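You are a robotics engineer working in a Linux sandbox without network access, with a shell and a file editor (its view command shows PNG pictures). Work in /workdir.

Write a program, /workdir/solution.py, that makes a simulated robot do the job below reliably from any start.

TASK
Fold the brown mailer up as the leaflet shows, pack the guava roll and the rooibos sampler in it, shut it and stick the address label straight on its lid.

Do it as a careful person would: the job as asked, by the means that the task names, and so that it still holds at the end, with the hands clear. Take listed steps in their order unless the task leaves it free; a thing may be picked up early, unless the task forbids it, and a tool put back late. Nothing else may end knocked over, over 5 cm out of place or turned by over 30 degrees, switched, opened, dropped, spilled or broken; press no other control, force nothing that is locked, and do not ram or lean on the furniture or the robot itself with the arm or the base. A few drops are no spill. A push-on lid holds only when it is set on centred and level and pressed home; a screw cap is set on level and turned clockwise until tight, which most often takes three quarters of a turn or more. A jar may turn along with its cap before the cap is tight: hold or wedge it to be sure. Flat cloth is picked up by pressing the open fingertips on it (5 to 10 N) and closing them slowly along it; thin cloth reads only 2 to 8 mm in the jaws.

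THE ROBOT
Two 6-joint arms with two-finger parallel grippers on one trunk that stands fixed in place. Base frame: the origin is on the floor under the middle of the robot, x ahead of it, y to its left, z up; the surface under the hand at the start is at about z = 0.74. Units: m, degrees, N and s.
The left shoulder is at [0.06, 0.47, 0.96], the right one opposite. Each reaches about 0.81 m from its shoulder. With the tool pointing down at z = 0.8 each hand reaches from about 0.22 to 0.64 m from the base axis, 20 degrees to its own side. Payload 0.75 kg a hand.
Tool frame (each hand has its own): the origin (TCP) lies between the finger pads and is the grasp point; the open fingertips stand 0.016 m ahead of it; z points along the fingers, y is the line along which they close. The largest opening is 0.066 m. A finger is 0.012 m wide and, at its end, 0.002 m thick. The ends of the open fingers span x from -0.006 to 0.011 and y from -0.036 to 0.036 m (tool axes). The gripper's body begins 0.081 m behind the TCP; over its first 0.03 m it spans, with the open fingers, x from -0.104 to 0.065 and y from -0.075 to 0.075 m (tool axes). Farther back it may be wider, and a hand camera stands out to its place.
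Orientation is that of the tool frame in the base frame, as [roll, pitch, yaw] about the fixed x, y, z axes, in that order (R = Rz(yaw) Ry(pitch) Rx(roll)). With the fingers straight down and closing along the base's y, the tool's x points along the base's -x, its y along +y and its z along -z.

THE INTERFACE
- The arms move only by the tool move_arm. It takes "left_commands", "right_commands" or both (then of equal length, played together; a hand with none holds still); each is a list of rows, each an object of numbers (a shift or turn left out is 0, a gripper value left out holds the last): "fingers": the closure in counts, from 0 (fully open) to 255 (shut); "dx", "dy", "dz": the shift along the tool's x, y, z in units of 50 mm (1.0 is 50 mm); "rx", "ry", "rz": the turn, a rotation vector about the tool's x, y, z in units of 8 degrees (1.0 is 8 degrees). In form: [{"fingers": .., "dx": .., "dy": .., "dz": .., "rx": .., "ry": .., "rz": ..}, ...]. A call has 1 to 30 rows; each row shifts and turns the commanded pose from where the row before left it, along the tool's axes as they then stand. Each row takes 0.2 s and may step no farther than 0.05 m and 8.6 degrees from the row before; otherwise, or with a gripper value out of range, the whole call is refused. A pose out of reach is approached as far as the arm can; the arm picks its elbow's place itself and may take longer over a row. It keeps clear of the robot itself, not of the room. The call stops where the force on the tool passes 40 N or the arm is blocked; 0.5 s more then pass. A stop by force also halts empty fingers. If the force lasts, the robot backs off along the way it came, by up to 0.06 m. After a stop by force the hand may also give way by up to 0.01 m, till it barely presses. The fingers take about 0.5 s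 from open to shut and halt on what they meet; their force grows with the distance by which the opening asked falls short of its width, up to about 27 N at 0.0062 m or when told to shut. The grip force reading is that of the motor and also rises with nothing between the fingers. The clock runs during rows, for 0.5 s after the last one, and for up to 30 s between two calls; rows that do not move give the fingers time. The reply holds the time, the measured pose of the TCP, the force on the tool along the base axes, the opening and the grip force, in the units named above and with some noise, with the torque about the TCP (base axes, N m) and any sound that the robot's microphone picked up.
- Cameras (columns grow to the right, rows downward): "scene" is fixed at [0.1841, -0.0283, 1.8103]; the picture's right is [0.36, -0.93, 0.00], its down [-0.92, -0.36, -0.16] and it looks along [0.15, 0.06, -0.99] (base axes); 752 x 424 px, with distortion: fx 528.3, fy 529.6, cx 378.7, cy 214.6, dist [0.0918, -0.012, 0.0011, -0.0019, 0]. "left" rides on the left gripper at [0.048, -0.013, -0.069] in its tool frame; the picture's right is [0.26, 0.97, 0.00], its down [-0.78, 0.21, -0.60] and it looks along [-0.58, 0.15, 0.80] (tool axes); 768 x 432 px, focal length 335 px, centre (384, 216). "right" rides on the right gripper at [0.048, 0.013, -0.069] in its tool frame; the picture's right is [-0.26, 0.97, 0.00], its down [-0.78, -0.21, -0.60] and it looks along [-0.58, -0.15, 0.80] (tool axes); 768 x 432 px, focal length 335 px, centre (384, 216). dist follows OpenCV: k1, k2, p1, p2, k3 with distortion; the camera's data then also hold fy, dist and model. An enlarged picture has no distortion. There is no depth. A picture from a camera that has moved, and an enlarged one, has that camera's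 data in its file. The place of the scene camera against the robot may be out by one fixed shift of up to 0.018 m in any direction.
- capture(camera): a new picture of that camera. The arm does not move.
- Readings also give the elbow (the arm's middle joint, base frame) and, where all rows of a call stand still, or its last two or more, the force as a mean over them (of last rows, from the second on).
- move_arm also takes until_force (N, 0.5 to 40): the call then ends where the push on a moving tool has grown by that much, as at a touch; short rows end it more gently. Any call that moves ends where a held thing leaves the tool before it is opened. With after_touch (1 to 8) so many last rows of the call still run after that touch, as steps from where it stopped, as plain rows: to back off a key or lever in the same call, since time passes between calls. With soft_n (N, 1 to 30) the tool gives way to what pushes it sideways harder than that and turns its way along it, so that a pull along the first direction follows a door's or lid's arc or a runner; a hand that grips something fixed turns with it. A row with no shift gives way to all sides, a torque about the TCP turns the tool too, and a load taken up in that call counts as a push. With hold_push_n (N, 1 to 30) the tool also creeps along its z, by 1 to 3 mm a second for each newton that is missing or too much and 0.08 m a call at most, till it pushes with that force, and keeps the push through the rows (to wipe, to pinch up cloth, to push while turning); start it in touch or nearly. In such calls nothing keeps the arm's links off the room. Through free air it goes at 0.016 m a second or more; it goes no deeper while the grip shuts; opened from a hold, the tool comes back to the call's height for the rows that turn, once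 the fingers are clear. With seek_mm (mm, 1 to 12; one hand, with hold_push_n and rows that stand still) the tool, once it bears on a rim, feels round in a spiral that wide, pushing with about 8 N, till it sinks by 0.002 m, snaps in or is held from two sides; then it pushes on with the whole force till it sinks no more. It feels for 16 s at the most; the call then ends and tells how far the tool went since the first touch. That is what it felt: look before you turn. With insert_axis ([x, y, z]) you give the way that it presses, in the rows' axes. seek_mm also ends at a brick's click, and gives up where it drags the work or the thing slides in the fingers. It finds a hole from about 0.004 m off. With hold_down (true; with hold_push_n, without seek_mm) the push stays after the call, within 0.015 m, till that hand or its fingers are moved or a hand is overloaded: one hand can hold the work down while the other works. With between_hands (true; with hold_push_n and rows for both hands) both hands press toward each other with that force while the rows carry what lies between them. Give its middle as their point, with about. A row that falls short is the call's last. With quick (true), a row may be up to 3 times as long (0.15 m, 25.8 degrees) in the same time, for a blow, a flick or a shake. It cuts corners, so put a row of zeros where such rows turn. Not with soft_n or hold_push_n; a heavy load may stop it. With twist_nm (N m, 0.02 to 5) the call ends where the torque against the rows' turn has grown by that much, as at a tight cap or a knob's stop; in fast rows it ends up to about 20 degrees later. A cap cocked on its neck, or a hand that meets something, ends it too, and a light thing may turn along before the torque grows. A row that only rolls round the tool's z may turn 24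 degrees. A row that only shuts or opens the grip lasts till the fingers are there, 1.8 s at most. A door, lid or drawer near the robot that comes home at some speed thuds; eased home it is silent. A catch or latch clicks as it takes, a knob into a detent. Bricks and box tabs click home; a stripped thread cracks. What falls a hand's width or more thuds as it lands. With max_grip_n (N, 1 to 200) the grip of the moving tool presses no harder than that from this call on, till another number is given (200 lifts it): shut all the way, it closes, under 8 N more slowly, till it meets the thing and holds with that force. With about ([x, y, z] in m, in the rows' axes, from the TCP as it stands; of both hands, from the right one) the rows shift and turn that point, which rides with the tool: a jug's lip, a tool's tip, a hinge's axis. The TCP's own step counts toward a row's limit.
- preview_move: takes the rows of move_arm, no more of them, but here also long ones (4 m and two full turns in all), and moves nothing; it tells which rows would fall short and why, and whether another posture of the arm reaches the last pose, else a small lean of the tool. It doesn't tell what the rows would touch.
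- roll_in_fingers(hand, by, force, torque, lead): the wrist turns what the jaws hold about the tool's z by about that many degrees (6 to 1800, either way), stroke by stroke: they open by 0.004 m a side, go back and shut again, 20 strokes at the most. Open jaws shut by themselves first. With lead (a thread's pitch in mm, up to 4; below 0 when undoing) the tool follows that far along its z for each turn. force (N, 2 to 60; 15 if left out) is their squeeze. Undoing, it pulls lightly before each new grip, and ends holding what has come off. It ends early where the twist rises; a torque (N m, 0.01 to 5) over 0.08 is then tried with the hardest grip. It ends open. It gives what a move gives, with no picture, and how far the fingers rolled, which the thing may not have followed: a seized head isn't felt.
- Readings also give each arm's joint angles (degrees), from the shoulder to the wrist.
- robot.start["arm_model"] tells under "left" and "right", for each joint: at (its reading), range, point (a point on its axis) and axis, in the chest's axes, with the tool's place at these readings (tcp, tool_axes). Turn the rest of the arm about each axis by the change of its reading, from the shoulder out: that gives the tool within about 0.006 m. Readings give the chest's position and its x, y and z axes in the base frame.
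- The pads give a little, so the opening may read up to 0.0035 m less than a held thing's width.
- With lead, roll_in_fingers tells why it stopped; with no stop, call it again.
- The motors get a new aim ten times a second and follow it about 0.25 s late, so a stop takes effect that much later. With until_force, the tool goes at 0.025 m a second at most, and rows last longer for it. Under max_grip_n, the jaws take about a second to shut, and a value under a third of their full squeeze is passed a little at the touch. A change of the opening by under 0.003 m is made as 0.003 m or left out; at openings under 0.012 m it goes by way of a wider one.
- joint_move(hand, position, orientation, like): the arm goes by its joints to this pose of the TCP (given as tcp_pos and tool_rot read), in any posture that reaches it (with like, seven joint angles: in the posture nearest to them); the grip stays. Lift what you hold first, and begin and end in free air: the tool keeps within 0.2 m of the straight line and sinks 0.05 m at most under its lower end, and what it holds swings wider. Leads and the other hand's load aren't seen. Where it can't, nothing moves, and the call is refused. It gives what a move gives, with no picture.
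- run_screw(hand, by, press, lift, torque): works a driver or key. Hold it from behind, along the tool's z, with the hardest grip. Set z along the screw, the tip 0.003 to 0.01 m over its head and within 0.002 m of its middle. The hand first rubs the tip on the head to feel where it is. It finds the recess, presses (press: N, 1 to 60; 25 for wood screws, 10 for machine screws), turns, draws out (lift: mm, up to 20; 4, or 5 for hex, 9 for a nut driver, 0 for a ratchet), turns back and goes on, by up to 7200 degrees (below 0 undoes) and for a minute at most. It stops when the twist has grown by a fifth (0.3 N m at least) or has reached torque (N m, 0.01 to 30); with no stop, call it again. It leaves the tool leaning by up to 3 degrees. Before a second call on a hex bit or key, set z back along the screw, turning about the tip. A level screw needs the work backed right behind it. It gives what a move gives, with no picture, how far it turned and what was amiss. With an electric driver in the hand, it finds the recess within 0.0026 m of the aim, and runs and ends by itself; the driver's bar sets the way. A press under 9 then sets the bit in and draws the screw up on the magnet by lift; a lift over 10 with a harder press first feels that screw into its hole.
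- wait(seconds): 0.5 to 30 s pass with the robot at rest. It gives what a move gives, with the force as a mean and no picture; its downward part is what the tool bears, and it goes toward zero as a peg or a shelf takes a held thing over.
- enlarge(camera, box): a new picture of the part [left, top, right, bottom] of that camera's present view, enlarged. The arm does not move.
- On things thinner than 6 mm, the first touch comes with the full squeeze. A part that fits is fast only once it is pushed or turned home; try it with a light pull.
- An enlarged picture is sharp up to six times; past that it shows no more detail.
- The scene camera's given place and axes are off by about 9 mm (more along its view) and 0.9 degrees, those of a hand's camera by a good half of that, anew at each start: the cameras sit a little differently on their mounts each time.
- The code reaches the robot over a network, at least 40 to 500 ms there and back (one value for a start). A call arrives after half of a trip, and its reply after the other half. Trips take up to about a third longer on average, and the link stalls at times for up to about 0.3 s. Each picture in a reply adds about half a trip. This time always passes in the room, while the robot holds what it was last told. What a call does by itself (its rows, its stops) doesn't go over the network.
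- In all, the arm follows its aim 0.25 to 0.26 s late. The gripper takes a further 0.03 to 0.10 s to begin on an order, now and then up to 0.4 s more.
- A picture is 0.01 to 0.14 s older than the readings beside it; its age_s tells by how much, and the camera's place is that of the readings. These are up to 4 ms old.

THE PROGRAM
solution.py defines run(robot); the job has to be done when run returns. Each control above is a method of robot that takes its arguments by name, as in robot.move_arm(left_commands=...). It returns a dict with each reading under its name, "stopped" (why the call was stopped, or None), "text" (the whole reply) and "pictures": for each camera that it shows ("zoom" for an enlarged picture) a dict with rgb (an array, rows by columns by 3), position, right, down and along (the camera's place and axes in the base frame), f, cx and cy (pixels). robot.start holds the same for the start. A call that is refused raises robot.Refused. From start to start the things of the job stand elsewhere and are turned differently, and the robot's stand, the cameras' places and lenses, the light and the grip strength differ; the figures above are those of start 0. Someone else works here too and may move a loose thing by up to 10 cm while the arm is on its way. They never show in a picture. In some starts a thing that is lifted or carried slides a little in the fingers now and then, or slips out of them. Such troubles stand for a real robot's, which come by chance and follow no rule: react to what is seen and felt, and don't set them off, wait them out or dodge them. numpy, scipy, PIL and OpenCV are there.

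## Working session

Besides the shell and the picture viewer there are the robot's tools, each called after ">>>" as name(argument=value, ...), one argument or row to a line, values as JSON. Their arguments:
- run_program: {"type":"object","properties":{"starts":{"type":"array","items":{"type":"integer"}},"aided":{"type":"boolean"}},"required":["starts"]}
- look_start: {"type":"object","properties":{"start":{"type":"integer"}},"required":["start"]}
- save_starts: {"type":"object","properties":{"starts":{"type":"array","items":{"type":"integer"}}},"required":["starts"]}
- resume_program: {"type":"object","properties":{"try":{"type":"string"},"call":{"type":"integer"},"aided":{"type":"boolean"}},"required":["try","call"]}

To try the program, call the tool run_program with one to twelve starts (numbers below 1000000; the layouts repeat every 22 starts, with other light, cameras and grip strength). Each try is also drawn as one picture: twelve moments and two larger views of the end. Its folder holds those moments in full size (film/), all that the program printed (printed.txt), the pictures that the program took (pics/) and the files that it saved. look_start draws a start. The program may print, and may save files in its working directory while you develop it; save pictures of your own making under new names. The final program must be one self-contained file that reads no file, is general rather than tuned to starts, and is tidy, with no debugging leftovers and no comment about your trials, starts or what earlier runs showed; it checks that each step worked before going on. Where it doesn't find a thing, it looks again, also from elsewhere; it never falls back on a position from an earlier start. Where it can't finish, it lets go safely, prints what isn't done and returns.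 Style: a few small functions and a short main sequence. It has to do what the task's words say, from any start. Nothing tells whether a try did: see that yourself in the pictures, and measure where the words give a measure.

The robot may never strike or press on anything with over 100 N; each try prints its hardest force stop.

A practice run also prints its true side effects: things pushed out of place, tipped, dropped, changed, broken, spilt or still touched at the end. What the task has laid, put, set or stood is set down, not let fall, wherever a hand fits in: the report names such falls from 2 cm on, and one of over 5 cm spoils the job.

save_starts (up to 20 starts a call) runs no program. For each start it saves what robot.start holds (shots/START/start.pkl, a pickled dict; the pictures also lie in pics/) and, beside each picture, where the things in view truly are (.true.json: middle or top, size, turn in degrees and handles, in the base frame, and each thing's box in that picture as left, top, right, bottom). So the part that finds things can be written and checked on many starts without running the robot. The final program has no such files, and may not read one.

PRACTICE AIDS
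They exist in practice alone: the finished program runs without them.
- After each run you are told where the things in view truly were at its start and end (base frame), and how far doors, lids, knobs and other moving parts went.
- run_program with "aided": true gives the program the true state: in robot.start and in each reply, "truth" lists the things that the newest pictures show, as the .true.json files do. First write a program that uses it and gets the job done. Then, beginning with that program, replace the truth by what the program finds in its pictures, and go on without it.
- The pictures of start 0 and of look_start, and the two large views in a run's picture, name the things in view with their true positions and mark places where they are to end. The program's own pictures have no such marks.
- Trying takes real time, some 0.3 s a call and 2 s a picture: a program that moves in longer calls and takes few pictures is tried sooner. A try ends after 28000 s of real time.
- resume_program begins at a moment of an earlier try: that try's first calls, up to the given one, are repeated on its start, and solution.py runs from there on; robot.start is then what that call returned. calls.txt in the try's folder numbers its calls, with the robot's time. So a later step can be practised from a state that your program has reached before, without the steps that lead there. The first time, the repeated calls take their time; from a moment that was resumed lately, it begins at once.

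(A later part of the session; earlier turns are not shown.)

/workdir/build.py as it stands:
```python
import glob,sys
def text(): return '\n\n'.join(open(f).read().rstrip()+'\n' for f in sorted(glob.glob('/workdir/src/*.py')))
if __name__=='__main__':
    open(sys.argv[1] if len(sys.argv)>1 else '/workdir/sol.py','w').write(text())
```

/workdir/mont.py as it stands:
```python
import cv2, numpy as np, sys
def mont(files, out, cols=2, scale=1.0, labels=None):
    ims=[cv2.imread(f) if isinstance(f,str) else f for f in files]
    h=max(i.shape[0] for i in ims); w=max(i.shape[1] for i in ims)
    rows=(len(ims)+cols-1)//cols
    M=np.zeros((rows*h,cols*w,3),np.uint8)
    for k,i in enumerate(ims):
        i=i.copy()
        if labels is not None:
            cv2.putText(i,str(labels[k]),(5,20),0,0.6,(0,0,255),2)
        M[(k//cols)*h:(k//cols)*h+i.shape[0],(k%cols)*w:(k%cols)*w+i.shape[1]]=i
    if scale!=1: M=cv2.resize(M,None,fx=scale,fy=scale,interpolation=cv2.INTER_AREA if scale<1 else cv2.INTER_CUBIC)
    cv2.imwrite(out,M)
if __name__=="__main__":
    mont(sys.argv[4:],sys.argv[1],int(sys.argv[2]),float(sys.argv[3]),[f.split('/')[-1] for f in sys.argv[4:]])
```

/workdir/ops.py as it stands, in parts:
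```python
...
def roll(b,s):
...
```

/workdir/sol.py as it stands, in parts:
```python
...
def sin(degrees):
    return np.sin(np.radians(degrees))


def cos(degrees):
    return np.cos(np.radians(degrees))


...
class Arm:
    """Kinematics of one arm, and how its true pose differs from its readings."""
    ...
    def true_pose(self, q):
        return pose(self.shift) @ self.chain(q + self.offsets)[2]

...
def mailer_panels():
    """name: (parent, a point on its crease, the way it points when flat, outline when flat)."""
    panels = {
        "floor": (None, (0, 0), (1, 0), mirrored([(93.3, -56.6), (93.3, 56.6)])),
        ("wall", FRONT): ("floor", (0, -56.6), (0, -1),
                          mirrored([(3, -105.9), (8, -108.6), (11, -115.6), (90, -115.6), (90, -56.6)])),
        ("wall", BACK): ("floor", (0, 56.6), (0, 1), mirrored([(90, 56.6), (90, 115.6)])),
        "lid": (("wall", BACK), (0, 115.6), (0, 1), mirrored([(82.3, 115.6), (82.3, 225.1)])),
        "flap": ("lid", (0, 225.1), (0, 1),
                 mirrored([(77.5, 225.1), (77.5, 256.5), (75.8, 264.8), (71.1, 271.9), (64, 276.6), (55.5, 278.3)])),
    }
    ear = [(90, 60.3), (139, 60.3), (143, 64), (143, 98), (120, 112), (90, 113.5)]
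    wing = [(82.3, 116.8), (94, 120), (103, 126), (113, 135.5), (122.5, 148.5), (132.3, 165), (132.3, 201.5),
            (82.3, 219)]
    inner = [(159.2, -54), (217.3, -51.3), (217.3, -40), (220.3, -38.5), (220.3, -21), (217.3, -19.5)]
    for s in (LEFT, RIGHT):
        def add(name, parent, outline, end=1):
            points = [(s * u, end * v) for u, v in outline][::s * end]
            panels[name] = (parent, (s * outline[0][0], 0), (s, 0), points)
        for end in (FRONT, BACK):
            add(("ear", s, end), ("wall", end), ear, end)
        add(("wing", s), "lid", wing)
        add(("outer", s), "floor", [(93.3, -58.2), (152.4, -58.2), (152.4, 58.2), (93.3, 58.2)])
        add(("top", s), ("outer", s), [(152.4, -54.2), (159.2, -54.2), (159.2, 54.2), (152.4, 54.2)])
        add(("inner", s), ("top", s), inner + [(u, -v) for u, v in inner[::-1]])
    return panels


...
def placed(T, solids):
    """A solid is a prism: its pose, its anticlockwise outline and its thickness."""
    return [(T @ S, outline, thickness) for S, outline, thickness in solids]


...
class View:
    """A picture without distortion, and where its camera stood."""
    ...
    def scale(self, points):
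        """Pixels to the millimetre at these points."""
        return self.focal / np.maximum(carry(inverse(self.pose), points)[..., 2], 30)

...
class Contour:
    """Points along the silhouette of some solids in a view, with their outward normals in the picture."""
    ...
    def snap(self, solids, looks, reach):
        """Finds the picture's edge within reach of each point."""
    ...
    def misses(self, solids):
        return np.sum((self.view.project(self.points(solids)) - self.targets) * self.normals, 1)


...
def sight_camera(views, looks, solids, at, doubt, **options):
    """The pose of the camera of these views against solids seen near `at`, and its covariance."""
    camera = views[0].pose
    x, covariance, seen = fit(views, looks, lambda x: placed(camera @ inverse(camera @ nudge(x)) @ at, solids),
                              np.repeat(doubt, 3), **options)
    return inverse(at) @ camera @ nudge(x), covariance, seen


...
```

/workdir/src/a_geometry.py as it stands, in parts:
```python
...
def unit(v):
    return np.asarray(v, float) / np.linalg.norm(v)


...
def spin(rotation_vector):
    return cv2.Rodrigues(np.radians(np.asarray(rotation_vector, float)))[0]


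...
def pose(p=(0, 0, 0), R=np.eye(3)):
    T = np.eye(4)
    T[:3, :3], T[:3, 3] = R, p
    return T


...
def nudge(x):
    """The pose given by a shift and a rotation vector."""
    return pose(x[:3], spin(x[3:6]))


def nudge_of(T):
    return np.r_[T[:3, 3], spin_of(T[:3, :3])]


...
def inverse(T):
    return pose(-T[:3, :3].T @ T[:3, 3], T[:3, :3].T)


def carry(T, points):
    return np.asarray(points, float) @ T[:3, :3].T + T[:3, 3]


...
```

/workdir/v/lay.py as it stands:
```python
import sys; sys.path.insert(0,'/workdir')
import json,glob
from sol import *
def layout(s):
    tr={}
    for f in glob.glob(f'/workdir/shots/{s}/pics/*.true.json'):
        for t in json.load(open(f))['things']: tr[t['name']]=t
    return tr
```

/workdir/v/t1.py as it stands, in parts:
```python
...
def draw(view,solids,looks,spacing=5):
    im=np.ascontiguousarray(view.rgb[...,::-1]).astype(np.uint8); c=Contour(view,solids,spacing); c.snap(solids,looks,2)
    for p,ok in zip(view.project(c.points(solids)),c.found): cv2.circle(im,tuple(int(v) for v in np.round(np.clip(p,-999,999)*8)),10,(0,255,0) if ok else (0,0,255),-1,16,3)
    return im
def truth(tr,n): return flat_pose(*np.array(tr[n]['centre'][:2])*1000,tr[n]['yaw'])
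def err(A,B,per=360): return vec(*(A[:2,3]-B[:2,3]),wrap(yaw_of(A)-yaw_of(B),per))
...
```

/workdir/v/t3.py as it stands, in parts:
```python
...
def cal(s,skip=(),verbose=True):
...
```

View /workdir/start0/pics/000_scene.png

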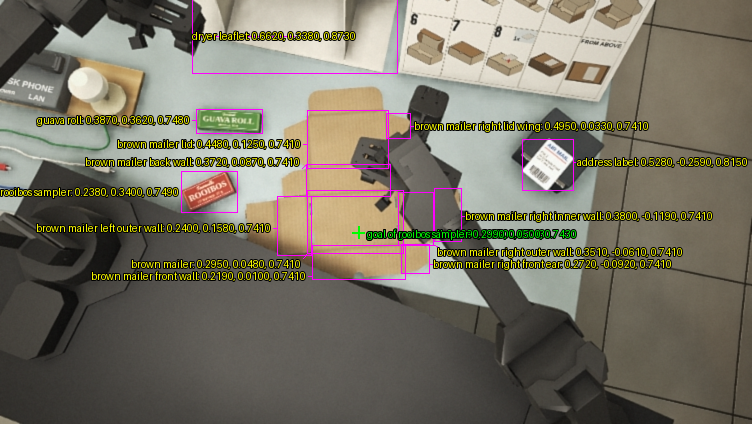

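```bash
cd /workdir; python build.py sol.py; cd v; python t3.py
```

```text
21 [ 0.4  2.1 -0.3] seen [67 47 38 50 35 64 45 55 67 55 38 56 37 64 48 54] 
  mis [2.3 2.8 3.4 1.8 1.8 2.6 2.3 1.  1.  2.5 2.8 2.1 0.9 3.8 2.4 1.5]
   [ 1.1  0.2  0.  -3.8 -0.4 -1. ] [-0.1 -0.9  0.4] [-3.  -1.4 -1.3 -0.3 -0.5  0.2] tips [-0.  -0.3 -0.5 -1.8 -0.2  1.9] 0.52
   [ 0.4  0.1  0.  -1.1 -0.5 -3.1] [0.1 0.9 1.2] [-3.2 -6.  -6.5 -0.4 -0.1  0.7] tips [-0.9  0.1  0.4 -0.3  0.1 -0.4] 0.45
17 [-1.2  1.2  0.5] seen [76 47 41 59 30 66 45 65 46 44 40 37 25 31 22 51] 
  mis [1.6 2.5 2.1 1.6 1.7 2.1 2.1 1.2 1.4 1.7 1.3 4.  0.7 2.1 1.8 1.4]
   [ 0.5  0.3  0.1 -3.1  0.8  0.1] [ 0.1 -2.3  2.2] [-3.4 -2.9 -6.7  0.2 -0.1 -0.2] tips [-0.3 -0.1 -0.3 -1.  -0.1  0.7] 0.46
   [ 1.1  0.1  0.1 -3.2 -0.2  3.8] [-0.1  2.3  0.3] [-1.8 -1.3 -7.9 -0.8 -0.1  0.6] tips [-0.8  0.   0.3 -0.3  0.  -0.4] 0.48
44 [-3.9  1.1  0.2] seen [46 41 42 34 33 35 31 50 70 45 40 58 22 59 46 73] 
  mis [1.3 4.5 1.6 1.9 1.5 2.1 1.7 1.3 1.4 3.5 2.6 0.5 1.2 3.2 1.4 1.4]
   [-0.8 -0.3  0.3  2.1  1.4 -2.4] [0.5 1.3 0.4] [ 2.3 -1.3  3.2 -0.6  0.1 -0.4] tips [-0.4 -0.1 -0.5 -1.1 -0.1  0.6] 0.47
   [ 1.9  0.5 -0.6 -3.8 -0.2 -1.2] [-0.5 -1.3  0.9] [-6.5 -2.  -2.2 -0.3  0.2  0.3] tips [-1.2  0.3  0.7 -0.2  0.3 -0.5] 0.47
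5 [ 0.1 -5.4  0.1] seen [74 39 28 52 28 66 43 67 38 43 15 34 29 24 27 35] 
  mis [2.5 4.  2.1 1.5 1.9 7.5 4.3 2.  1.6 4.5 1.1 2.3 2.5 4.9 3.9 2.3]
   [-1.4 -0.2 -0.4  6.3 -1.   1.8] [0.1 5.5 1.7] [ 3.6  3.4 -0.1 -0.1 -0.3 -0.3] tips [-0.7 -0.2 -0.2 -1.3 -0.1  0.9] 0.41
   [-1.  -0.5  0.   3.   0.3 -1.1] [-0.1 -5.5  0.2] [-6.   3.3 -7.1 -0.5 -0.1  0.3] tips [-1.3  0.2  0.6 -0.5  0.2 -0.5] 0.46
9 [-3.3 -1.7 -0.1] seen [52 37 24 39 23 39 32 44 60 46 40 47 23 57 55 55] 
  mis [1.5 2.8 1.1 2.7 3.  2.4 3.4 2.1 0.4 2.7 2.9 1.7 2.  2.9 1.1 0.9]
   [-0.2 -0.   0.5  0.3  0.5 -2.6] [ 0.3 -0.8  1.4] [-0.5  0.9 -0.2 -0.1 -0.  -0.1] tips [-0.1 -0.4 -0.7 -1.5 -0.3  1.4] 0.48
   [ 1.4  0.4 -0.3 -4.7  1.1 -2.4] [-0.3  0.8  0.6] [-1.1  0.6 -4.6 -0.6 -0.7 -0.1] tips [-0.8  0.1  0.3 -0.3  0.1 -0.4] 0.47
11 [-10.4  -2.9  -1.2] seen [77 54 43 57 40 72 38 64 43 47 36 36 21 26 28 44] 
  mis [ 1.1  2.2  3.   2.3  1.1  5.3  1.9  1.8  2.2 11.4  7.6  8.1  4.2  7.6  4.   2.3]
   [ 0.9  0.1  0.  -0.5  0.5  1.4] [-0.4  1.5  1.9] [-0.4  0.6 -3.  -0.4  0.6  0.2] tips [-0.5 -0.1 -0.1 -1.  -0.   0.6] 0.46
   [-1.6 -0.3  0.5  4.9  2.2  0.1] [ 0.4 -1.5 -5.1] [ 1.9  2.7  3.2 -0.6 -0.7  1.1] tips [-2.2  1.2  1.2  0.   1.4 -1.9] 0.43
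2 [-3.3  0.2  0.2] seen [65 44 38 56 38 57 40 66 62 43 29 46 33 33 35 66] 
  mis [2.  4.2 2.4 0.8 1.3 5.1 2.1 2.5 1.7 2.6 1.3 3.9 1.2 3.3 1.5 1.6]
   [-0.8 -0.  -0.2  2.   2.   2.2] [0.2 1.8 1.9] [-4.4 -2.9 -2.1  0.1  0.1 -0.6] tips [-0.3 -0.2 -0.4 -1.6 -0.1  1.3] 0.49
   [ 0.3 -0.3  0.3  0.6 -0.5 -3.3] [-0.2 -1.8 -0. ] [-2.2  0.9  5.5 -0.3  0.2 -0.1] tips [-1.6  0.3  1.5 -0.1  0.4 -0.8] 0.47
7.440551042556763
```

```bash
cd /workdir/v; cat > t4.py <<'E'
from t3 import *
out={}
for s in(21,17,44,5,9,11,2):
    arms,B,G,F,V=cal(s,verbose=False); S=pickle.load(open(f'/workdir/runs/057_start{s}/shots.pkl','rb'))
    D={k:[x for x in S if x['cam']==arms[k].name] for k in arms}
    told={k:inverse(D[k][0]['read'])@View(D[k][0]['pic']).pose for k in arms}
    out[s]=dict(arms={k:a.__dict__ for k,a in arms.items()},B=B,G=G,F=F,told=told,Bt=[truth(x['truth'],'brown mailer') for x in S[1:]])
    print(s,[tuple(err(b,out[s]['Bt'][0])) for b in out[s]['Bt'] if abs(err(b,out[s]['Bt'][0])).max()>0][:3])
    if s in(11,5):
        for k,q,C,W in G: print(k,q,nudge_of(inverse(B@C)@arms[k].true_pose(q)@arms[k].mount),np.sqrt(np.diag(np.linalg.inv(W.T@W))))
    if s==11: mont([draw(v,placed(B,BLANK),card_looks) for v in V[1]],'a.png',3,.62)
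pickle.dump(out,open('sight.pkl','wb'))
E
python t4.py
```

```text
21 []
17 []
44 []
5 []
-1 [ 49.8  26.2  74.5   0.3  79.1 -40.2] [-1.3 -0.7 -0.7 -0.2  0.2 -0. ] [0.8 1.  0.6 0.2 0.2 0.1]
-1 [61.2 32.1 80.1  9.1 54.9 56.5] [ 2.6 -3.1  0.9 -0.7 -0.3 -0.1] [1.  1.  0.7 0.2 0.2 0.1]
-1 [ 43.9  44.7  67.6  40.4  45.4 -17. ] [-0.2 -0.2  1.5 -0.1 -0.  -0. ] [3.8 1.9 3.7 0.3 0.7 0.2]
-1 [  47.    55.9   32.7    0.4   91.4 -111. ] [-0.1  0.6  0.2  0.1 -0.   0.1] [0.6 0.7 0.5 0.2 0.1 0.1]
-1 [  48.4   35.    83.8   35.7   38.7 -153.9] [ 1.4 -1.  -1.2 -0.2 -0.3 -0. ] [1.3 1.3 1.3 0.2 0.2 0.2]
-1 [ 29.4  34.3 108.1 104.6  61.1  36.9] [ 0.8 -4.4 -1.8 -0.6 -0.5  0.1] [0.7 0.7 0.6 0.1 0.2 0.1]
-1 [  66.9   24.4   96.7  -36.3   35.  -116.9] [-0.9 -1.1  1.6 -0.2 -0.  -0.3] [0.7 0.8 0.6 0.2 0.1 0.1]
-1 [ 51.7  18.9 106.3   4.5  45.4 -21.6] [ 0.2  0.3 -0.3 -0.1  0.2  0.2] [0.6 0.7 0.6 0.1 0.2 0.1]
1 [ 42.1  14.5  93.2  -0.1  72.4 -47.7] [ 0.9 -0.3 -0.8 -0.2 -0.2  0. ] [2.1 2.  0.7 0.3 0.3 0.2]
1 [ 55.5  19.9 101.1  10.8  47.2  49. ] [-0.3 -2.3  0.5 -0.7 -0.1 -0.1] [0.9 0.7 0.5 0.2 0.2 0.1]
1 [ 36.1  34.6  86.8  47.9  43.5 -32.8] [ 1.6  0.7  0.2  0.3 -0.4  0.1] [2.9 6.6 3.7 1.8 1.1 0.9]
1 [  40.5   38.1   66.4   -0.2   75.6 -117.6] [-1.3  0.   0.8 -0.2  0.1  0.2] [1.2 1.  0.7 0.2 0.3 0.2]
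1 [  40.4   25.6  101.1   44.    37.2 -170.5] [-2.2 -0.5  0.7  0.2  0.5  0.3] [1.7 2.7 0.8 0.5 0.4 0.2]
1 [ 17.2  31.4 116.1  95.9  68.4  33.1] [-2.5 -1.8 -0.5 -0.2  0.9 -0.4] [3.2 3.  3.1 0.6 0.6 0.4]
1 [  61.3   12.5  115.9  -41.5   27.  -115.1] [-0.4 -3.   0.2 -0.7  0.4  0.2] [1.2 1.3 0.7 0.3 0.2 0.2]
1 [ 41.9   9.5 120.7   6.8  41.5 -33.3] [ 0.3 -1.3 -0.4 -0.4 -0.2 -0.2] [1.1 1.5 0.5 0.3 0.2 0.2]
9 []
11 []
-1 [ 48.9  23.9  78.3  -0.1  77.8 -41. ] [ 0.3 -0.9  0.1 -0.1 -0.  -0. ] [0.9 1.  0.8 0.2 0.2 0.1]
-1 [60.5 30.  84.   9.1 53.4 55.9] [ 1.7 -0.   1.  -0.  -0.2 -0. ] [0.8 0.8 0.6 0.2 0.2 0.1]
-1 [ 42.5  42.8  71.4  41.9  44.9 -20.1] [-3.5 -1.9 -1.3 -0.3  0.7  0. ] [1.7 0.8 0.8 0.2 0.3 0.2]
-1 [  46.    51.9   40.6    0.2   87.8 -112.2] [-0.5 -0.7  0.2 -0.2  0.2  0. ] [0.6 0.6 0.5 0.1 0.1 0.1]
-1 [  47.1   33.5   87.    37.4   38.3 -157.1] [ 1.4  0.1 -0.8  0.  -0.2  0. ] [1.8 0.9 1.  0.2 0.3 0.1]
-1 [ 27.4  34.4 109.7 102.9  62.4  36.2] [ 1.6 -3.1 -0.2 -0.4 -0.2 -0.1] [0.6 0.7 0.7 0.2 0.1 0.1]
-1 [  66.    22.2  100.4  -36.8   33.8 -117.2] [ 1.4 -0.6 -1.4 -0.1 -0.3 -0.1] [1.3 0.9 0.9 0.2 0.2 0.1]
-1 [ 50.1  17.2 108.7   4.8  44.9 -23.5] [ 0.8 -0.1  0.9 -0.  -0.2  0.1] [0.8 0.6 0.9 0.1 0.2 0.1]
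1 [ 43.4  16.3  90.4  -0.1  73.2 -46.3] [ 1.9  1.  -0.  -0.  -0.2  0.1] [2.1 1.  0.5 0.2 0.3 0.1]
1 [56.5 21.7 98.1 10.7 48.2 49.9] [ 5.6 -2.4 -1.5 -0.2 -0.9 -0.6] [0.8 0.7 0.5 0.2 0.2 0.1]
1 [ 37.5  35.9  84.2  46.9  43.5 -30.6] [ 2.8 -2.1 -0.3  0.5 -0.6  0.4] [1.7 1.5 0.7 0.3 0.4 0.3]
1 [  41.8   40.    62.8   -0.5   77.2 -116.2] [-3.7 -3.9 -1.7 -1.   0.1  0. ] [0.9 0.7 0.5 0.2 0.2 0.1]
1 [  42.1   26.7   98.8   42.7   36.8 -168. ] [ 0.5 -6.2 -2.4 -1.2  0.3  0.2] [5.6 6.3 2.7 1.4 1.3 0.3]
1 [ 19.3  31.9 115.1  97.3  67.2  33.9] [ 9.4 -3.  -1.7 -0.9 -1.1 -0.3] [3.5 1.2 1.1 0.3 0.6 0.2]
1 [  62.9   14.1  113.1  -42.2   28.5 -113.5] [ 2.6 -5.9 -0.9 -1.2 -0.5  0. ] [1.2 1.8 0.5 0.4 0.3 0.1]
1 [ 43.8  10.3 118.9   6.6  41.7 -31. ] [ 1.2  0.6  0.2 -0.  -0.2 -0.2] [0.7 0.7 0.6 0.1 0.1 0.1]
2 []
```

View /workdir/v/a.png

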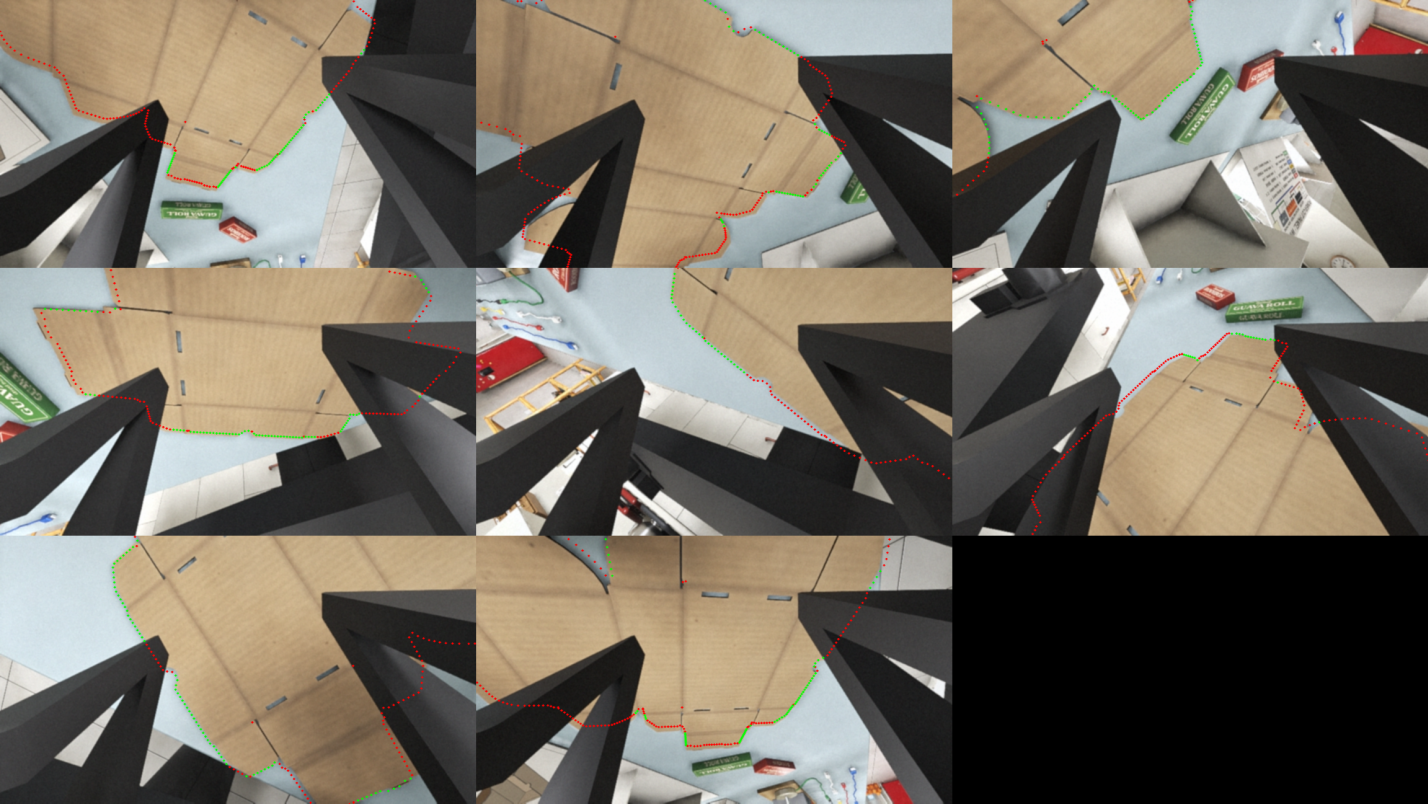

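```bash
cd /workdir/v; cat > t5.py <<'E'
from t3 import *
out=pickle.load(open('sight.pkl','rb')); E={}
for s in out:
    o=out[s]; S=pickle.load(open(f'/workdir/runs/057_start{s}/shots.pkl','rb'))[3:]
    assert len(o['G'])==16
    for x,(k,q,C,W) in zip(S,o['G']):
        v=View(x['pic']); v.pose=C
        C,cov,sh=sight_camera([v],card_looks,BLANK,np.eye(4),(12,4),reaches=(5,3,2,1.5)); v.pose=C
        c=Contour(v,BLANK,5); c.snap(BLANK,card_looks,2); f=c.found
        E.setdefault((s,k),[]).append(dict(q=q,P=c.points(BLANK)[f],n=c.normals[f],t=c.targets[f],f=v.focal,c=v.centre,C=C,m=c.misses(BLANK)[f],sc=v.scale(c.points(BLANK))[f],idx=c.index[f]))
    print(s,[(round(e['f']),len(e['m']),round(float(np.median(abs(e['m']))),2)) for k in(-1,1) for e in E[s,k][:4]])
pickle.dump(E,open('edges.pkl','wb'))
E
python t5.py
cat > t6.py <<'E'
from t1 import *
out=pickle.load(open('sight.pkl','rb')); E=pickle.load(open('edges.pkl','rb'))
def torques(a,q):
    points,axes,tcp=a.chain(q); sh,el,wr=points[::2]
    M=[(0.79,(sh+el)/2),(0.32,el+.35*(wr-el)),(0.41,el+.83*(wr-el)),(0.115,wr+47*tcp[:3,2]),(0.6,wr+110*tcp[:3,2]-25*tcp[:3,0])]
    return np.array([0]+[sum(np.cross(c-points[j],-Z*.00981*m)@axes[j] for m,c in M[j-1:]) for j in range(1,6)])
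TERMS=dict(off=[2,2,2,4,4,4],shift=[30,30,30],mount=[8,8,8,1,1,1],f=[3],pp=[5,5],k1=[3],gain=[1]*6,sag=[1]*6,back=[1]*6,tilt=[1,1],link=[2]*3,twist=[1]*4,bend=[1,1],asp=[1])
def chain(a,q,p):
    s=a.side; L=p.get('link',np.zeros(3)); t=p.get('twist',np.zeros(4))
    T=pose(a.shoulder,spin([*p.get('tilt',(0,0)),0]))@pose(R=spin(Z*s*q[0])@spin(X*t[0])@spin(Y*q[1]))@pose((59.55,0,300+L[0]),spin(Y*(q[2]-90))@spin(Z*t[1])@spin(X*s*q[3]))@pose((300+L[1],L[2],0),spin(Z*t[2])@spin(Y*q[4])@spin(Z*t[3])@spin(X*s*q[5]))@pose((199.7,0,0),spin(Y*90))
    return T
def solve(key,terms,ret=False):
    s,k=key; o=out[s]; a=Arm(k); B=o['Bt'][0]; told=o['told'][k]; D=E[key]; d=np.hstack([TERMS[t] for t in terms]).astype(float); tq=[torques(a,e['q']) for e in D]; qm=np.mean([e['q'] for e in D],0)
    def split(x): i=np.cumsum([0]+[len(TERMS[t]) for t in terms]); return {t:x[i[j]:i[j+1]] for j,t in enumerate(terms)}
    def res(x):
        p=split(x); r=[]
        for e,g in zip(D,tq):
            q=e['q']+p['off']+p.get('gain',0)*(e['q']-qm)/100+p.get('sag',0)*g+p.get('back',0)*np.tanh(g/.05)
            C=pose(p['shift'])@chain(a,q,p)@told@nudge(p['mount']); Q=carry(inverse(C)@B,e['P']); u=Q[:,:2]/Q[:,2:]
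            u=u*(1+p.get('k1',0)/100*(u*u).sum(1,keepdims=True))*(1+p.get('f',0)/100)*[1,1+p.get('asp',[0])[0]/100]
            r.append(((e['c']+p.get('pp',0)+e['f']*u-e['t'])*e['n']).sum(1)/np.hypot(.4,.25*e['sc']))
        return np.hstack(r)
    def f(x): r=res(x); return np.r_[r/(1+r*r/4)**.25/2,x/d]
    x=least_squares(f,np.zeros(len(d)),x_scale=d); return x.cost,split(x.x),res(x.x)
def floor_(key): r=np.hstack([e['m']/np.hypot(.4,.25*e['sc']) for e in E[key]]); return np.sum((r/(1+r*r/4)**.25/2)**2)/2
if __name__=='__main__':
    base=['off','shift','mount']; print('free ',np.array([floor_(k) for k in E]).astype(int))
    for ex in([],['f'],['pp'],['k1'],['gain'],['sag'],['back'],['tilt'],['link'],['twist']):
        print(f'{"+".join(ex):6}',np.array([solve(k,base+ex)[0] for k in E]).astype(int),flush=True)
E
python t6.py
```

```text
21 [(335, 215, 0.14), (335, 151, 0.1), (335, 98, 0.1), (335, 160, 0.2), (335, 214, 0.14), (335, 177, 0.12), (335, 95, 0.09), (335, 180, 0.19)]
17 [(335, 237, 0.14), (335, 149, 0.15), (335, 133, 0.13), (335, 189, 0.21), (335, 149, 0.09), (335, 141, 0.09), (335, 84, 0.14), (335, 119, 0.18)]
44 [(335, 146, 0.13), (335, 137, 0.12), (335, 83, 0.11), (335, 109, 0.21), (335, 227, 0.16), (335, 150, 0.13), (335, 116, 0.12), (335, 187, 0.15)]
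5 [(335, 232, 0.14), (335, 125, 0.18), (335, 87, 0.12), (335, 167, 0.13), (335, 124, 0.11), (335, 142, 0.12), (335, 27, 0.11), (335, 108, 0.21)]
9 [(335, 169, 0.14), (335, 123, 0.07), (335, 54, 0.05), (335, 123, 0.26), (335, 193, 0.17), (335, 151, 0.11), (335, 100, 0.11), (335, 148, 0.17)]
11 [(335, 236, 0.16), (335, 171, 0.21), (335, 137, 0.21), (335, 183, 0.17), (335, 139, 0.15), (335, 152, 0.25), (335, 81, 0.16), (335, 117, 0.14)]
2 [(335, 203, 0.14), (335, 141, 0.15), (335, 117, 0.13), (335, 182, 0.19), (335, 198, 0.18), (335, 141, 0.11), (335, 65, 0.14), (335, 149, 0.15)]
free  [ 71  77  83  47  54  90  85  40  55  88 109  51  80  62]
       [220 215 193 104 112 170 249 197 136 148 189 168 268 120]
f      [205 214 189 104 111 170 245 193 136 148 186 168 266 118]
pp     [208 201 184 103 112 170 242 178 130 144 188 163 263 112]
k1     [219 212 192 104 112 170 249 196 127 146 187 168 267 120]
gain   [147 132 147  93  96 155 185 150 122 123 160 115 181 111]
sag    [163 152 186  92 109 159 195 150 127 140 165 111 203 110]
back   [215 197 179  98 107 166 209 160 132 145 170 154 237 115]
tilt   [219 209 185  82  85 116 130 108  93 136 186 157 162 119]
link   [180 173 162  92 112 161 239 161 130 132 174 156 219 113]
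twist  [215 197 183  85  92 156 202 161 122 146 181 131 185 112]
```

```bash
cd /workdir/v; cat > t7.py <<'E'
from t6 import *
np.set_printoptions(precision=2)
base=['off','shift','mount','tilt']
for ex in(['gain'],['link'],['back'],['sag','gain'],['sag','twist'],['sag','back'],['sag']):
    R=[solve(k,base+ex) for k in E]; print(f'{"+".join(ex):10}',np.array([r[0] for r in R]).astype(int),flush=True)
for k,r in zip(E,R): print(k,*[f'{t}{np.round(v,2 if t in("sag","tilt") else 1)}' for t,v in r[1].items()])
E
python t7.py
```

```text
gain       [132 131 142  72  74 109 118  88  83 120 151  97 116 110]
link       [174 147 152  77  82 114 129  93  84 127 165 116 121 112]
back       [213 196 162  82  84 113 126 102  90 128 169 134 148 114]
sag+gain   [128 121 133  67  73 102 114  73  79 114 143  91 112  98]
sag+twist  [127 135 152  70  73 109 117  68  82 127 146  76 116  91]
sag+back   [134 139 155  73  81 110 122  77  85 124 156 100 127 103]
sag        [145 148 170  78  82 111 123  83  87 130 159 111 134 106]
(21, -1) off[ 0.8 -0.8  1.  -3.6 -0.2 -1.4] shift[-3.5 -3.6  0.8] mount[-3.5 -1.2 -0.3 -0.2 -0.2  0. ] tilt[0.57 0.22] sag[ 0.    0.06 -0.35 -0.47 -0.17  0.8 ]
(21, 1) off[ 0.8 -0.4  0.8 -1.  -0.5 -2.4] shift[ 2.5 -3.4  1.6] mount[-3.6 -6.1 -6.2 -0.3  0.3  0.1] tilt[-0.34  0.19] sag[-0.    0.02 -0.26 -0.51 -0.32  0.86]
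(17, -1) off[ 1.1 -0.7  0.6 -3.1  0.9  0.4] shift[ 7.6 -1.9 -0.3] mount[-3.5 -1.8 -8.   0.3 -0.1 -0.1] tilt[0.64 0.32] sag[-0.   -0.   -0.05 -0.45 -0.35 -0.33]
(17, 1) off[ 0.7  0.8 -0.4 -3.2 -0.2  4.3] shift[-3.6  2.2  1.3] mount[-1.4 -0.4 -7.7 -0.6  0.1  0.4] tilt[-0.11 -0.19] sag[-0.   -0.05  0.05  0.03  0.11  0.  ]
(44, -1) off[-0.8 -0.7  0.4  1.9  1.3 -2. ] shift[5.3 0.3 1.3] mount[ 2.3 -0.6  4.2 -0.3 -0.1  0. ] tilt[0.04 0.38] sag[-0.    0.02  0.   -0.15 -0.15 -0.26]
(44, 1) off[ 1.5  0.2 -0.5 -4.  -0.1 -1.2] shift[ 0.  -0.6  0.5] mount[-6.6 -1.2 -1.7 -0.2  0.3  0.2] tilt[0.03 0.39] sag[ 0.   -0.01 -0.02 -0.11  0.08 -0.06]
(5, -1) off[-1.4 -0.3 -0.   6.  -1.1  1.6] shift[ 1.  10.2  0.4] mount[ 3.   4.9 -1.2  0.2 -0.2 -0.3] tilt[-0.42  0.35] sag[ 0.    0.02 -0.08 -0.46 -0.2  -0.53]
(5, 1) off[-1.2 -0.1 -0.   2.8  0.3 -1. ] shift[-2.7 -2.1  3.5] mount[-6.5  3.9 -5.6 -0.1  0.   0.1] tilt[0.18 0.62] sag[-0.   -0.03 -0.17 -0.22 -0.03 -0.15]
(9, -1) off[-0.2  0.6  0.5  0.5  0.4 -2.2] shift[3.  2.5 3.3] mount[-0.2  1.7  0.3  0.  -0.2  0. ] tilt[ 0.04 -0.41] sag[-0.   -0.01 -0.07 -0.26 -0.14  0.47]
(9, 1) off[ 1.5 -0.9  0.2 -4.7  1.3 -2.1] shift[ 4.9  3.7 -1.5] mount[-1.2  1.7 -5.3 -0.5 -0.5 -0.5] tilt[-0.59  0.52] sag[-0.    0.02 -0.08 -0.23 -0.2   0.02]
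(11, -1) off[-0.1 -0.2  0.1 -0.4  0.6  1.7] shift[-0.9 -0.   1. ] mount[-0.5  1.5 -3.6 -0.3  0.5  0.3] tilt[0.44 0.2 ] sag[-0.    0.   -0.12 -0.51 -0.42 -0.04]
(11, 1) off[-1.2 -0.7  1.5  4.7  1.8  0.5] shift[10.1 -5.4  1.2] mount[-2.5  2.3 12.2  0.2  0.4  0.4] tilt[ 0.14 -0.05] sag[ 0.    0.05 -0.31  0.07 -0.17  0.69]
(2, -1) off[-0.9 -0.4  0.4  1.8  2.1  2.5] shift[ 3.8  1.6 -0. ] mount[-4.3 -1.8 -2.5  0.3 -0.1 -0.2] tilt[-0.13  0.41] sag[-0.    0.01 -0.18 -0.29 -0.25  1.01]
(2, 1) off[ 0.2 -1.   0.7  0.6 -0.5 -3.2] shift[ 1.8 -2.3 -1.4] mount[-2.4  2.3  5.6 -0.1  0.2 -0.1] tilt[-0.39  0.25] sag[-0.    0.03 -0.12 -0.72 -0.38 -0.2 ]
```

```bash
cd /workdir/v; python -c "
import pickle
r=pickle.load(open('/workdir/shots/21/start.pkl','rb'))
m=r['arm_model']['left']
for k,v in m.items(): print(k,v)
"
cat > t8.py <<'E'
# global: shared outline corrections from free-pose residuals
from t6 import *
import scipy.sparse as sp
names=list(PANELS); segs={}; rows=[]
def seg_of(idx,P):
    o=np.array(PANELS[names[idx]][3],float); a=o; e=np.roll(o,-1,0)-a; d=P[:2]-a; t=np.clip((d*e).sum(1)/(e*e).sum(1),0,1); j=np.argmin(np.linalg.norm(d-t[:,None]*e,axis=1))
    A,Bv=a[j],a[j]+e[j]; n=unit([e[j,1],-e[j,0]]); kind=names[idx] if isinstance(names[idx],str) else names[idx][0]
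    f=lambda p:(abs(p[0]),abs(p[1]) if kind in('ear','inner','outer','top') else p[1])
    key=(kind,)+tuple(sorted([f(A),f(Bv)])); tt=t[j] if f(A)<f(Bv) else 1-t[j]
    if f(A)==f(Bv): tt=.5
    return segs.setdefault(key,len(segs)),n,tt
N=np.zeros((200,200)); g=np.zeros(200)
for key in E:
    for e in E[key]:
        def r(C,P): Q=carry(inverse(C),P); return ((e['c']+e['f']*Q[:,:2]/Q[:,2:]-e['t'])*e['n']).sum(1)/np.hypot(.4,.25*e['sc'])
        r0=r(e['C'],e['P']); J=np.array([r(e['C']@nudge(d),e['P'])-r0 for d in np.eye(6)*.01]).T/.01
        S=[seg_of(i,p) for i,p in zip(e['idx'],e['P'])]; dn=(r(e['C'],e['P']+.01*np.array([(*s[1],0) for s in S]))-r0)/.01; K=np.zeros((len(r0),200))
        for i,(k,n,t) in enumerate(S): K[i,2*k]=dn[i]*(1-t); K[i,2*k+1]=dn[i]*t
        K[:,199]=1/np.hypot(.4,.25*e['sc']); dz=(r(e['C'],e['P']+Z*.01)-r0)/.01; K[:,198]=dz*(e['P'][:,2]>1)
        w=1/np.sqrt(1+r0**2); J*=w[:,None]; K*=w[:,None]; r0=r0*w; Pj=np.eye(len(r0))-J@np.linalg.pinv(J); N+=K.T@Pj@K; g+=K.T@Pj@r0
x=-np.linalg.solve(N+np.eye(200)*20,g)
for k,i in sorted(segs.items()): print(k[0],np.array(k[1]),np.array(k[2]),np.round(x[2*i:2*i+2],2).tolist(),int(N[2*i,2*i]))
print(x[198],x[199])
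E
python t8.py
```

```text
at [31.76, 6.39, 0.0, 82.91, -0.01, 91.48, 31.68]
range [[-175.0, 175.0], [-104.0, 70.0], [0.0, 0.0], [2.0, 178.0], [-175.0, 175.0], [-105.0, 126.0], [-175.0, 175.0]]
point [[0.06, 0.47, -0.048], [0.06, 0.47, 0.0], [0.06, 0.47, 0.0], [0.1387, 0.4213, 0.2915], [0.3088, 0.316, 0.2939], [0.3938, 0.2634, 0.2952], [0.3926, 0.2641, 0.1904]]
axis [[0.0, 0.0, -1.0], [0.5264, 0.8503, 0.0], [0.0, 0.0, 0.0], [0.5264, 0.8503, 0.0], [-0.8502, 0.5263, -0.0122], [0.5264, 0.8503, 0.0002], [0.0114, -0.0073, 0.9999]]
slides [False, False, False, False, False, False, False]
tcp [0.3916, 0.2648, 0.0954]
tool_axes [[-0.9999, 0.0005, 0.0107], [0.0006, 1.0, 0.0073], [-0.0107, 0.0073, -0.9999]]
ear [90.  60.3] [139.   60.3] [0.07, 0.0] 1
ear [ 90.  113.5] [120. 112.] [0.35, -0.14] 1090
ear [120. 112.] [143.  98.] [-0.91, -0.21] 500
ear [139.   60.3] [143.  64.] [0.14, 0.14] 128
ear [143.  64.] [143.  98.] [-0.14, -0.16] 1475
flap [ 55.5 278.3] [ 55.5 278.3] [0.09, 0.09] 243
flap [ 55.5 278.3] [ 64.  276.6] [0.06, 0.07] 119
flap [ 64.  276.6] [ 71.1 271.9] [0.08, 0.05] 126
flap [ 71.1 271.9] [ 75.8 264.8] [0.07, 0.07] 141
flap [ 75.8 264.8] [ 77.5 256.5] [0.13, 0.13] 72
flap [ 77.5 225.1] [ 77.5 256.5] [0.11, 0.2] 428
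inner [159.2  54. ] [217.3  51.3] [0.04, -0.08] 2444
inner [217.3  19.5] [217.3  19.5] [-0.44, -0.44] 402
inner [217.3  40. ] [217.3  51.3] [-0.33, -0.53] 276
inner [220.3  21. ] [220.3  38.5] [-0.65, -0.66] 404
lid [ 82.3 115.6] [ 82.3 225.1] [0.06, 0.45] 0
lid [ 82.3 225.1] [ 82.3 225.1] [0.37, 0.37] 22
outer [93.3 58.2] [152.4  58.2] [0.14, 0.14] 19
outer [152.4  58.2] [152.4  58.2] [0.53, 0.53] 32
top [152.4  54.2] [159.2  54.2] [-0.07, -0.07] 154
top [159.2  54.2] [159.2  54.2] [0.01, 0.01] 0
wall [   3.  -105.9] [   3.  -105.9] [-0.22, -0.22] 16
wall [   3.  -105.9] [   8.  -108.6] [-0.1, -0.1] 50
wall [   8.  -108.6] [  11.  -115.6] [-0.04, -0.04] 42
wall [  11.  -115.6] [  90.  -115.6] [0.32, 0.21] 802
wall [  90.  -115.6] [ 90.  -56.6] [0.54, 0.13] 23
wall [90.  56.6] [ 90.  115.6] [0.11, 0.66] 1
wing [ 82.3 116.8] [ 94. 120.] [-0.12, -0.37] 3
wing [ 82.3 219. ] [132.3 201.5] [0.14, 0.02] 635
wing [ 94. 120.] [103. 126.] [-0.57, -0.15] 65
wing [103. 126.] [113.  135.5] [-0.16, -0.09] 250
wing [113.  135.5] [122.5 148.5] [-0.14, 0.1] 347
wing [122.5 148.5] [132.3 165. ] [0.15, 0.14] 545
wing [132.3 165. ] [132.3 201.5] [0.06, 0.07] 707
-0.5240278138560523 -0.4110993153583966
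```

```bash
cd /workdir; sed -i 's/(143, 98), (120, 112)/(143, 98), (118.5, 112)/; s/(217.3, -51.3), (217.3, -40), (220.3, -38.5), (220.3, -21), (217.3, -19.5)/(216.8, -51.3), (216.8, -40), (219.6, -38.5), (219.6, -21), (216.8, -19.5)/; s/(11, -115.6), (90, -115.6)/(11, -115.9), (90, -115.9)/' src/c_mailer.py; python build.py sol.py; cd v; python t5.py >/dev/null
cat > t9.py <<'E'
from t6 import *
np.set_printoptions(precision=2)
TERMS.update(bias=[.5],dz=[.5],rsag=[1]*6,ecc=[.5]*12)
TQ={key:[torques(Arm(key[1]),e['q']) for e in E[key]] for key in E}
def fk(a,q,g,p): return pose(p['shift'])@chain(a,q+p['off']+p.get('gain',0)*(q-[45,30,85,0,55,0])/100+p.get('sag',0)*(g-[0,7,3,0,0,0])+p.get('back',0)*np.tanh(g/.05)+(p['ecc'].reshape(2,6)*[sin(q),cos(q)]).sum(0) if 'ecc' in p else q+p['off']+p.get('gain',0)*(q-[45,30,85,0,55,0])/100+p.get('sag',0)*(g-[0,7,3,0,0,0])+p.get('back',0)*np.tanh(g/.05),p)
def res(key,p):
    s,k=key; o=out[s]; a=Arm(k); r=[]
    for e,g in zip(E[key],TQ[key]):
        C=fk(a,e['q'],g,p)@o['told'][k]@nudge(p['mount']); Q=carry(inverse(C)@o['Bt'][0],e['P']*[1,1,1+p.get('dz',[0])[0]/3]); u=Q[:,:2]/Q[:,2:]
        u=u*(1+p.get('k1',0)/100*(u*u).sum(1,keepdims=True))*(1+p.get('f',0)/100)
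        r.append((((e['c']+p.get('pp',0)+e['f']*u-e['t'])*e['n']).sum(1)+p.get('bias',0))/np.hypot(.4,.25*e['sc']))
    r=np.hstack(r); return r/(1+r*r/4)**.25/2
def split(terms,x): i=np.cumsum([0]+[len(TERMS[t]) for t in terms]); return {t:x[i[j]:i[j+1]] for j,t in enumerate(terms)}
def glob_(own,shared):
    do=np.hstack([TERMS[t] for t in own])*1.; ds=np.hstack([TERMS[t] for t in shared]+[[]])*1.; no,ns=len(do),len(ds); d=np.r_[np.tile(do,14),ds]; x=np.zeros(len(d))
    def P(y): p=split(own,y[:no]); [p.__setitem__(k,p.get(k,0)+v) for k,v in split(shared,y[no:]).items()]; return p
    for it in range(14):
        N=np.diag(1/d**2); g=x/d**2; c=[]
        for i,key in enumerate(E):
            ix=np.r_[i*no:(i+1)*no,14*no:14*no+ns]; y=x[ix]
            if it==0: y[:15]=x[ix[:15]]=INIT[key]
            r=res(key,P(y)); J=np.array([res(key,P(y+e))-r for e in np.eye(len(y))*1e-3]).T/1e-3; N[np.ix_(ix,ix)]+=J.T@J; g[ix]+=J.T@r; c.append(r@r/2+np.sum((y[:no]/do)**2)/2)
        st=np.linalg.solve(N,g)*.8; x-=st
        if abs(st/d).max()<.02: break
    print(own[3:],int(sum(c)),np.array(c).astype(int),split(shared,x[14*no:]),flush=True)
    return {key:P(x[np.r_[i*no:(i+1)*no,14*no:14*no+ns]]) for i,key in enumerate(E)}
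base=['off','shift','mount']
INIT={k:np.hstack(list(solve(k,base)[1].values())) for k in E}
if __name__=='__main__':
    print('free',int(sum(floor_(k) for k in E)))
    glob_(base,[]); glob_(base,['sag','bias']); glob_(base+['tilt'],['sag','bias']); glob_(base+['tilt'],['sag','bias','dz','pp','f','k1']);glob_(base+['tilt'],['sag','bias','dz','link','gain','twist','back'])
    for t in('twist','gain','back','ecc'): glob_(base+['tilt',t],['sag','bias','dz'])
E
time python t9.py
```

```text
free 839
[] 2308 [202 200 188 101  96 148 246 184 138 125 173 150 249 102] {}
[] 1793 [170 140 155 107  84 107 169 164 118  97 110 112 168  86] {'sag': array([ 0.  ,  0.  , -0.06,  0.02, -0.01,  0.12]), 'bias': array([-0.61])}
['tilt'] 1278 [150 133 117  70  65  80  88  78  48  72  96  93 100  81] {'sag': array([ 0.  ,  0.01, -0.09, -0.15, -0.11,  0.59]), 'bias': array([-0.6])}
['tilt'] 1217 [147 130 116  73  62  75  80  78  43  70  81  87  96  73] {'sag': array([ 0.  ,  0.01, -0.08, -0.1 , -0.11,  0.5 ]), 'bias': array([-0.43]), 'dz': array([-0.98]), 'pp': array([ 0.11, -0.03]), 'f': array([0.18]), 'k1': array([-0.03])}
['tilt'] 1181 [135 116 102  73  66  78  89  77  44  68  91  84  75  77] {'sag': array([ 0.  ,  0.04, -0.11,  0.04,  0.15, -1.65]), 'bias': array([-0.4]), 'dz': array([-0.96]), 'link': array([ 1.15,  1.08, -0.05]), 'gain': array([ 0.04, -0.52, -0.41, -0.08, -0.3 ,  0.02]), 'twist': array([-0.04, -0.01,  0.02,  0.01]), 'back': array([ 0.  , -0.04,  0.23, -0.02, -0.07,  0.16])}
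['tilt', 'twist'] 1087 [142 119  97  69  56  72  80  61  41  67  74  65  75  63] {'sag': array([ 0.  ,  0.01, -0.1 , -0.09, -0.1 ,  0.73]), 'bias': array([-0.4]), 'dz': array([-0.99])}
['tilt', 'gain'] 966 [100  83  98  54  47  57  67  66  43  64  75  60  72  72] {'sag': array([ 0.  , -0.  , -0.08, -0.08, -0.11,  0.1 ]), 'bias': array([-0.37]), 'dz': array([-1.05])}
['tilt', 'back'] 1126 [143 122 101  63  59  63  78  74  40  64  81  74  80  76] {'sag': array([ 0.  ,  0.02, -0.07, -0.1 ,  0.05, -1.5 ]), 'bias': array([-0.41]), 'dz': array([-1.03])}
['tilt', 'ecc'] 825 [75 62 67 49 43 56 60 57 37 59 78 49 61 69] {'sag': array([ 0.  ,  0.05, -0.09,  0.16,  0.03,  0.29]), 'bias': array([-0.4]), 'dz': array([-0.96])}
real	0m23.068s
user	0m32.802s
sys	0m0.072s
```

```bash
cd /workdir/v; cat > t10.py <<'E'
import t9; from t9 import *
sh=['sag','bias','dz']
for k in(1,2,3,4):
    t9.sin=lambda q:np.sin(np.radians(q*k)); t9.cos=lambda q:np.cos(np.radians(q*k))
    for ex in([],['tilt']): print(k,end=' '); P=glob_(base+ex+['ecc'],sh)
    if k<3: print(np.sqrt(np.mean([p['ecc']**2 for p in P.values()],0)),*[(t,np.sqrt(np.mean([p[t]**2 for p in P.values()],0))) for t in('off','shift','tilt','mount')])
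E
time python t10.py
```

```text
1 ['ecc'] 1192 [ 87  62 102  83  57  79 104 108  96  65  98  57 112  74] {'sag': array([ 0.  ,  0.07, -0.12,  0.15,  0.05,  0.11]), 'bias': array([-0.4]), 'dz': array([-1.02])}
1 ['tilt', 'ecc'] 825 [75 62 67 49 43 56 60 57 37 59 78 49 61 69] {'sag': array([ 0.  ,  0.05, -0.09,  0.16,  0.03,  0.29]), 'bias': array([-0.4]), 'dz': array([-0.96])}
[0.29 0.34 0.35 0.08 0.34 0.1  0.44 0.45 0.13 0.15 0.29 0.05] ('off', array([1.04, 0.63, 0.64, 3.19, 0.92, 2.01])) ('shift', array([4.72, 3.74, 1.49])) ('tilt', array([0.32, 0.23])) ('mount', array([3.76, 2.88, 5.65, 0.29, 0.44, 0.45]))
2 ['ecc'] 1083 [ 81  63  96  67  53  78 103  80  83  68  78  45 122  58] {'sag': array([ 0.  ,  0.12, -0.11,  0.22,  0.16,  1.21]), 'bias': array([-0.43]), 'dz': array([-0.93])}
2 ['tilt', 'ecc'] 746 [70 59 64 43 39 58 53 44 34 58 64 39 60 54] {'sag': array([ 0.  ,  0.09, -0.06,  0.48,  0.2 ,  1.22]), 'bias': array([-0.44]), 'dz': array([-0.84])}
[0.21 0.35 0.09 0.04 0.24 0.11 0.15 0.38 0.27 0.07 0.09 0.24] ('off', array([0.98, 0.63, 0.7 , 3.2 , 0.96, 1.99])) ('shift', array([4.83, 3.64, 2.35])) ('tilt', array([0.31, 0.25])) ('mount', array([3.68, 2.97, 5.44, 0.3 , 0.42, 0.41]))
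3 ['ecc'] 1079 [ 86  60  88  67  48  75  80  85  95  70  96  56 104  63] {'sag': array([ 0.  ,  0.06, -0.06,  0.18,  0.03,  0.24]), 'bias': array([-0.42]), 'dz': array([-0.91])}
3 ['tilt', 'ecc'] 746 [69 56 61 45 38 55 50 48 36 55 74 47 49 56] {'sag': array([ 0.  ,  0.03, -0.05,  0.14, -0.07,  0.6 ]), 'bias': array([-0.44]), 'dz': array([-0.89])}
4 ['ecc'] 1054 [ 84  62  87  64  47  75  70  97 100  61  93  48 100  60] {'sag': array([ 0.  ,  0.1 , -0.06,  0.14,  0.18,  0.85]), 'bias': array([-0.41]), 'dz': array([-0.98])}
4 ['tilt', 'ecc'] 733 [67 57 62 45 37 54 51 53 34 55 72 37 49 54] {'sag': array([ 0.  ,  0.05, -0.13, -0.02, -0.02,  0.66]), 'bias': array([-0.42]), 'dz': array([-0.93])}
real	0m30.062s
user	0m59.495s
sys	0m0.063s
```

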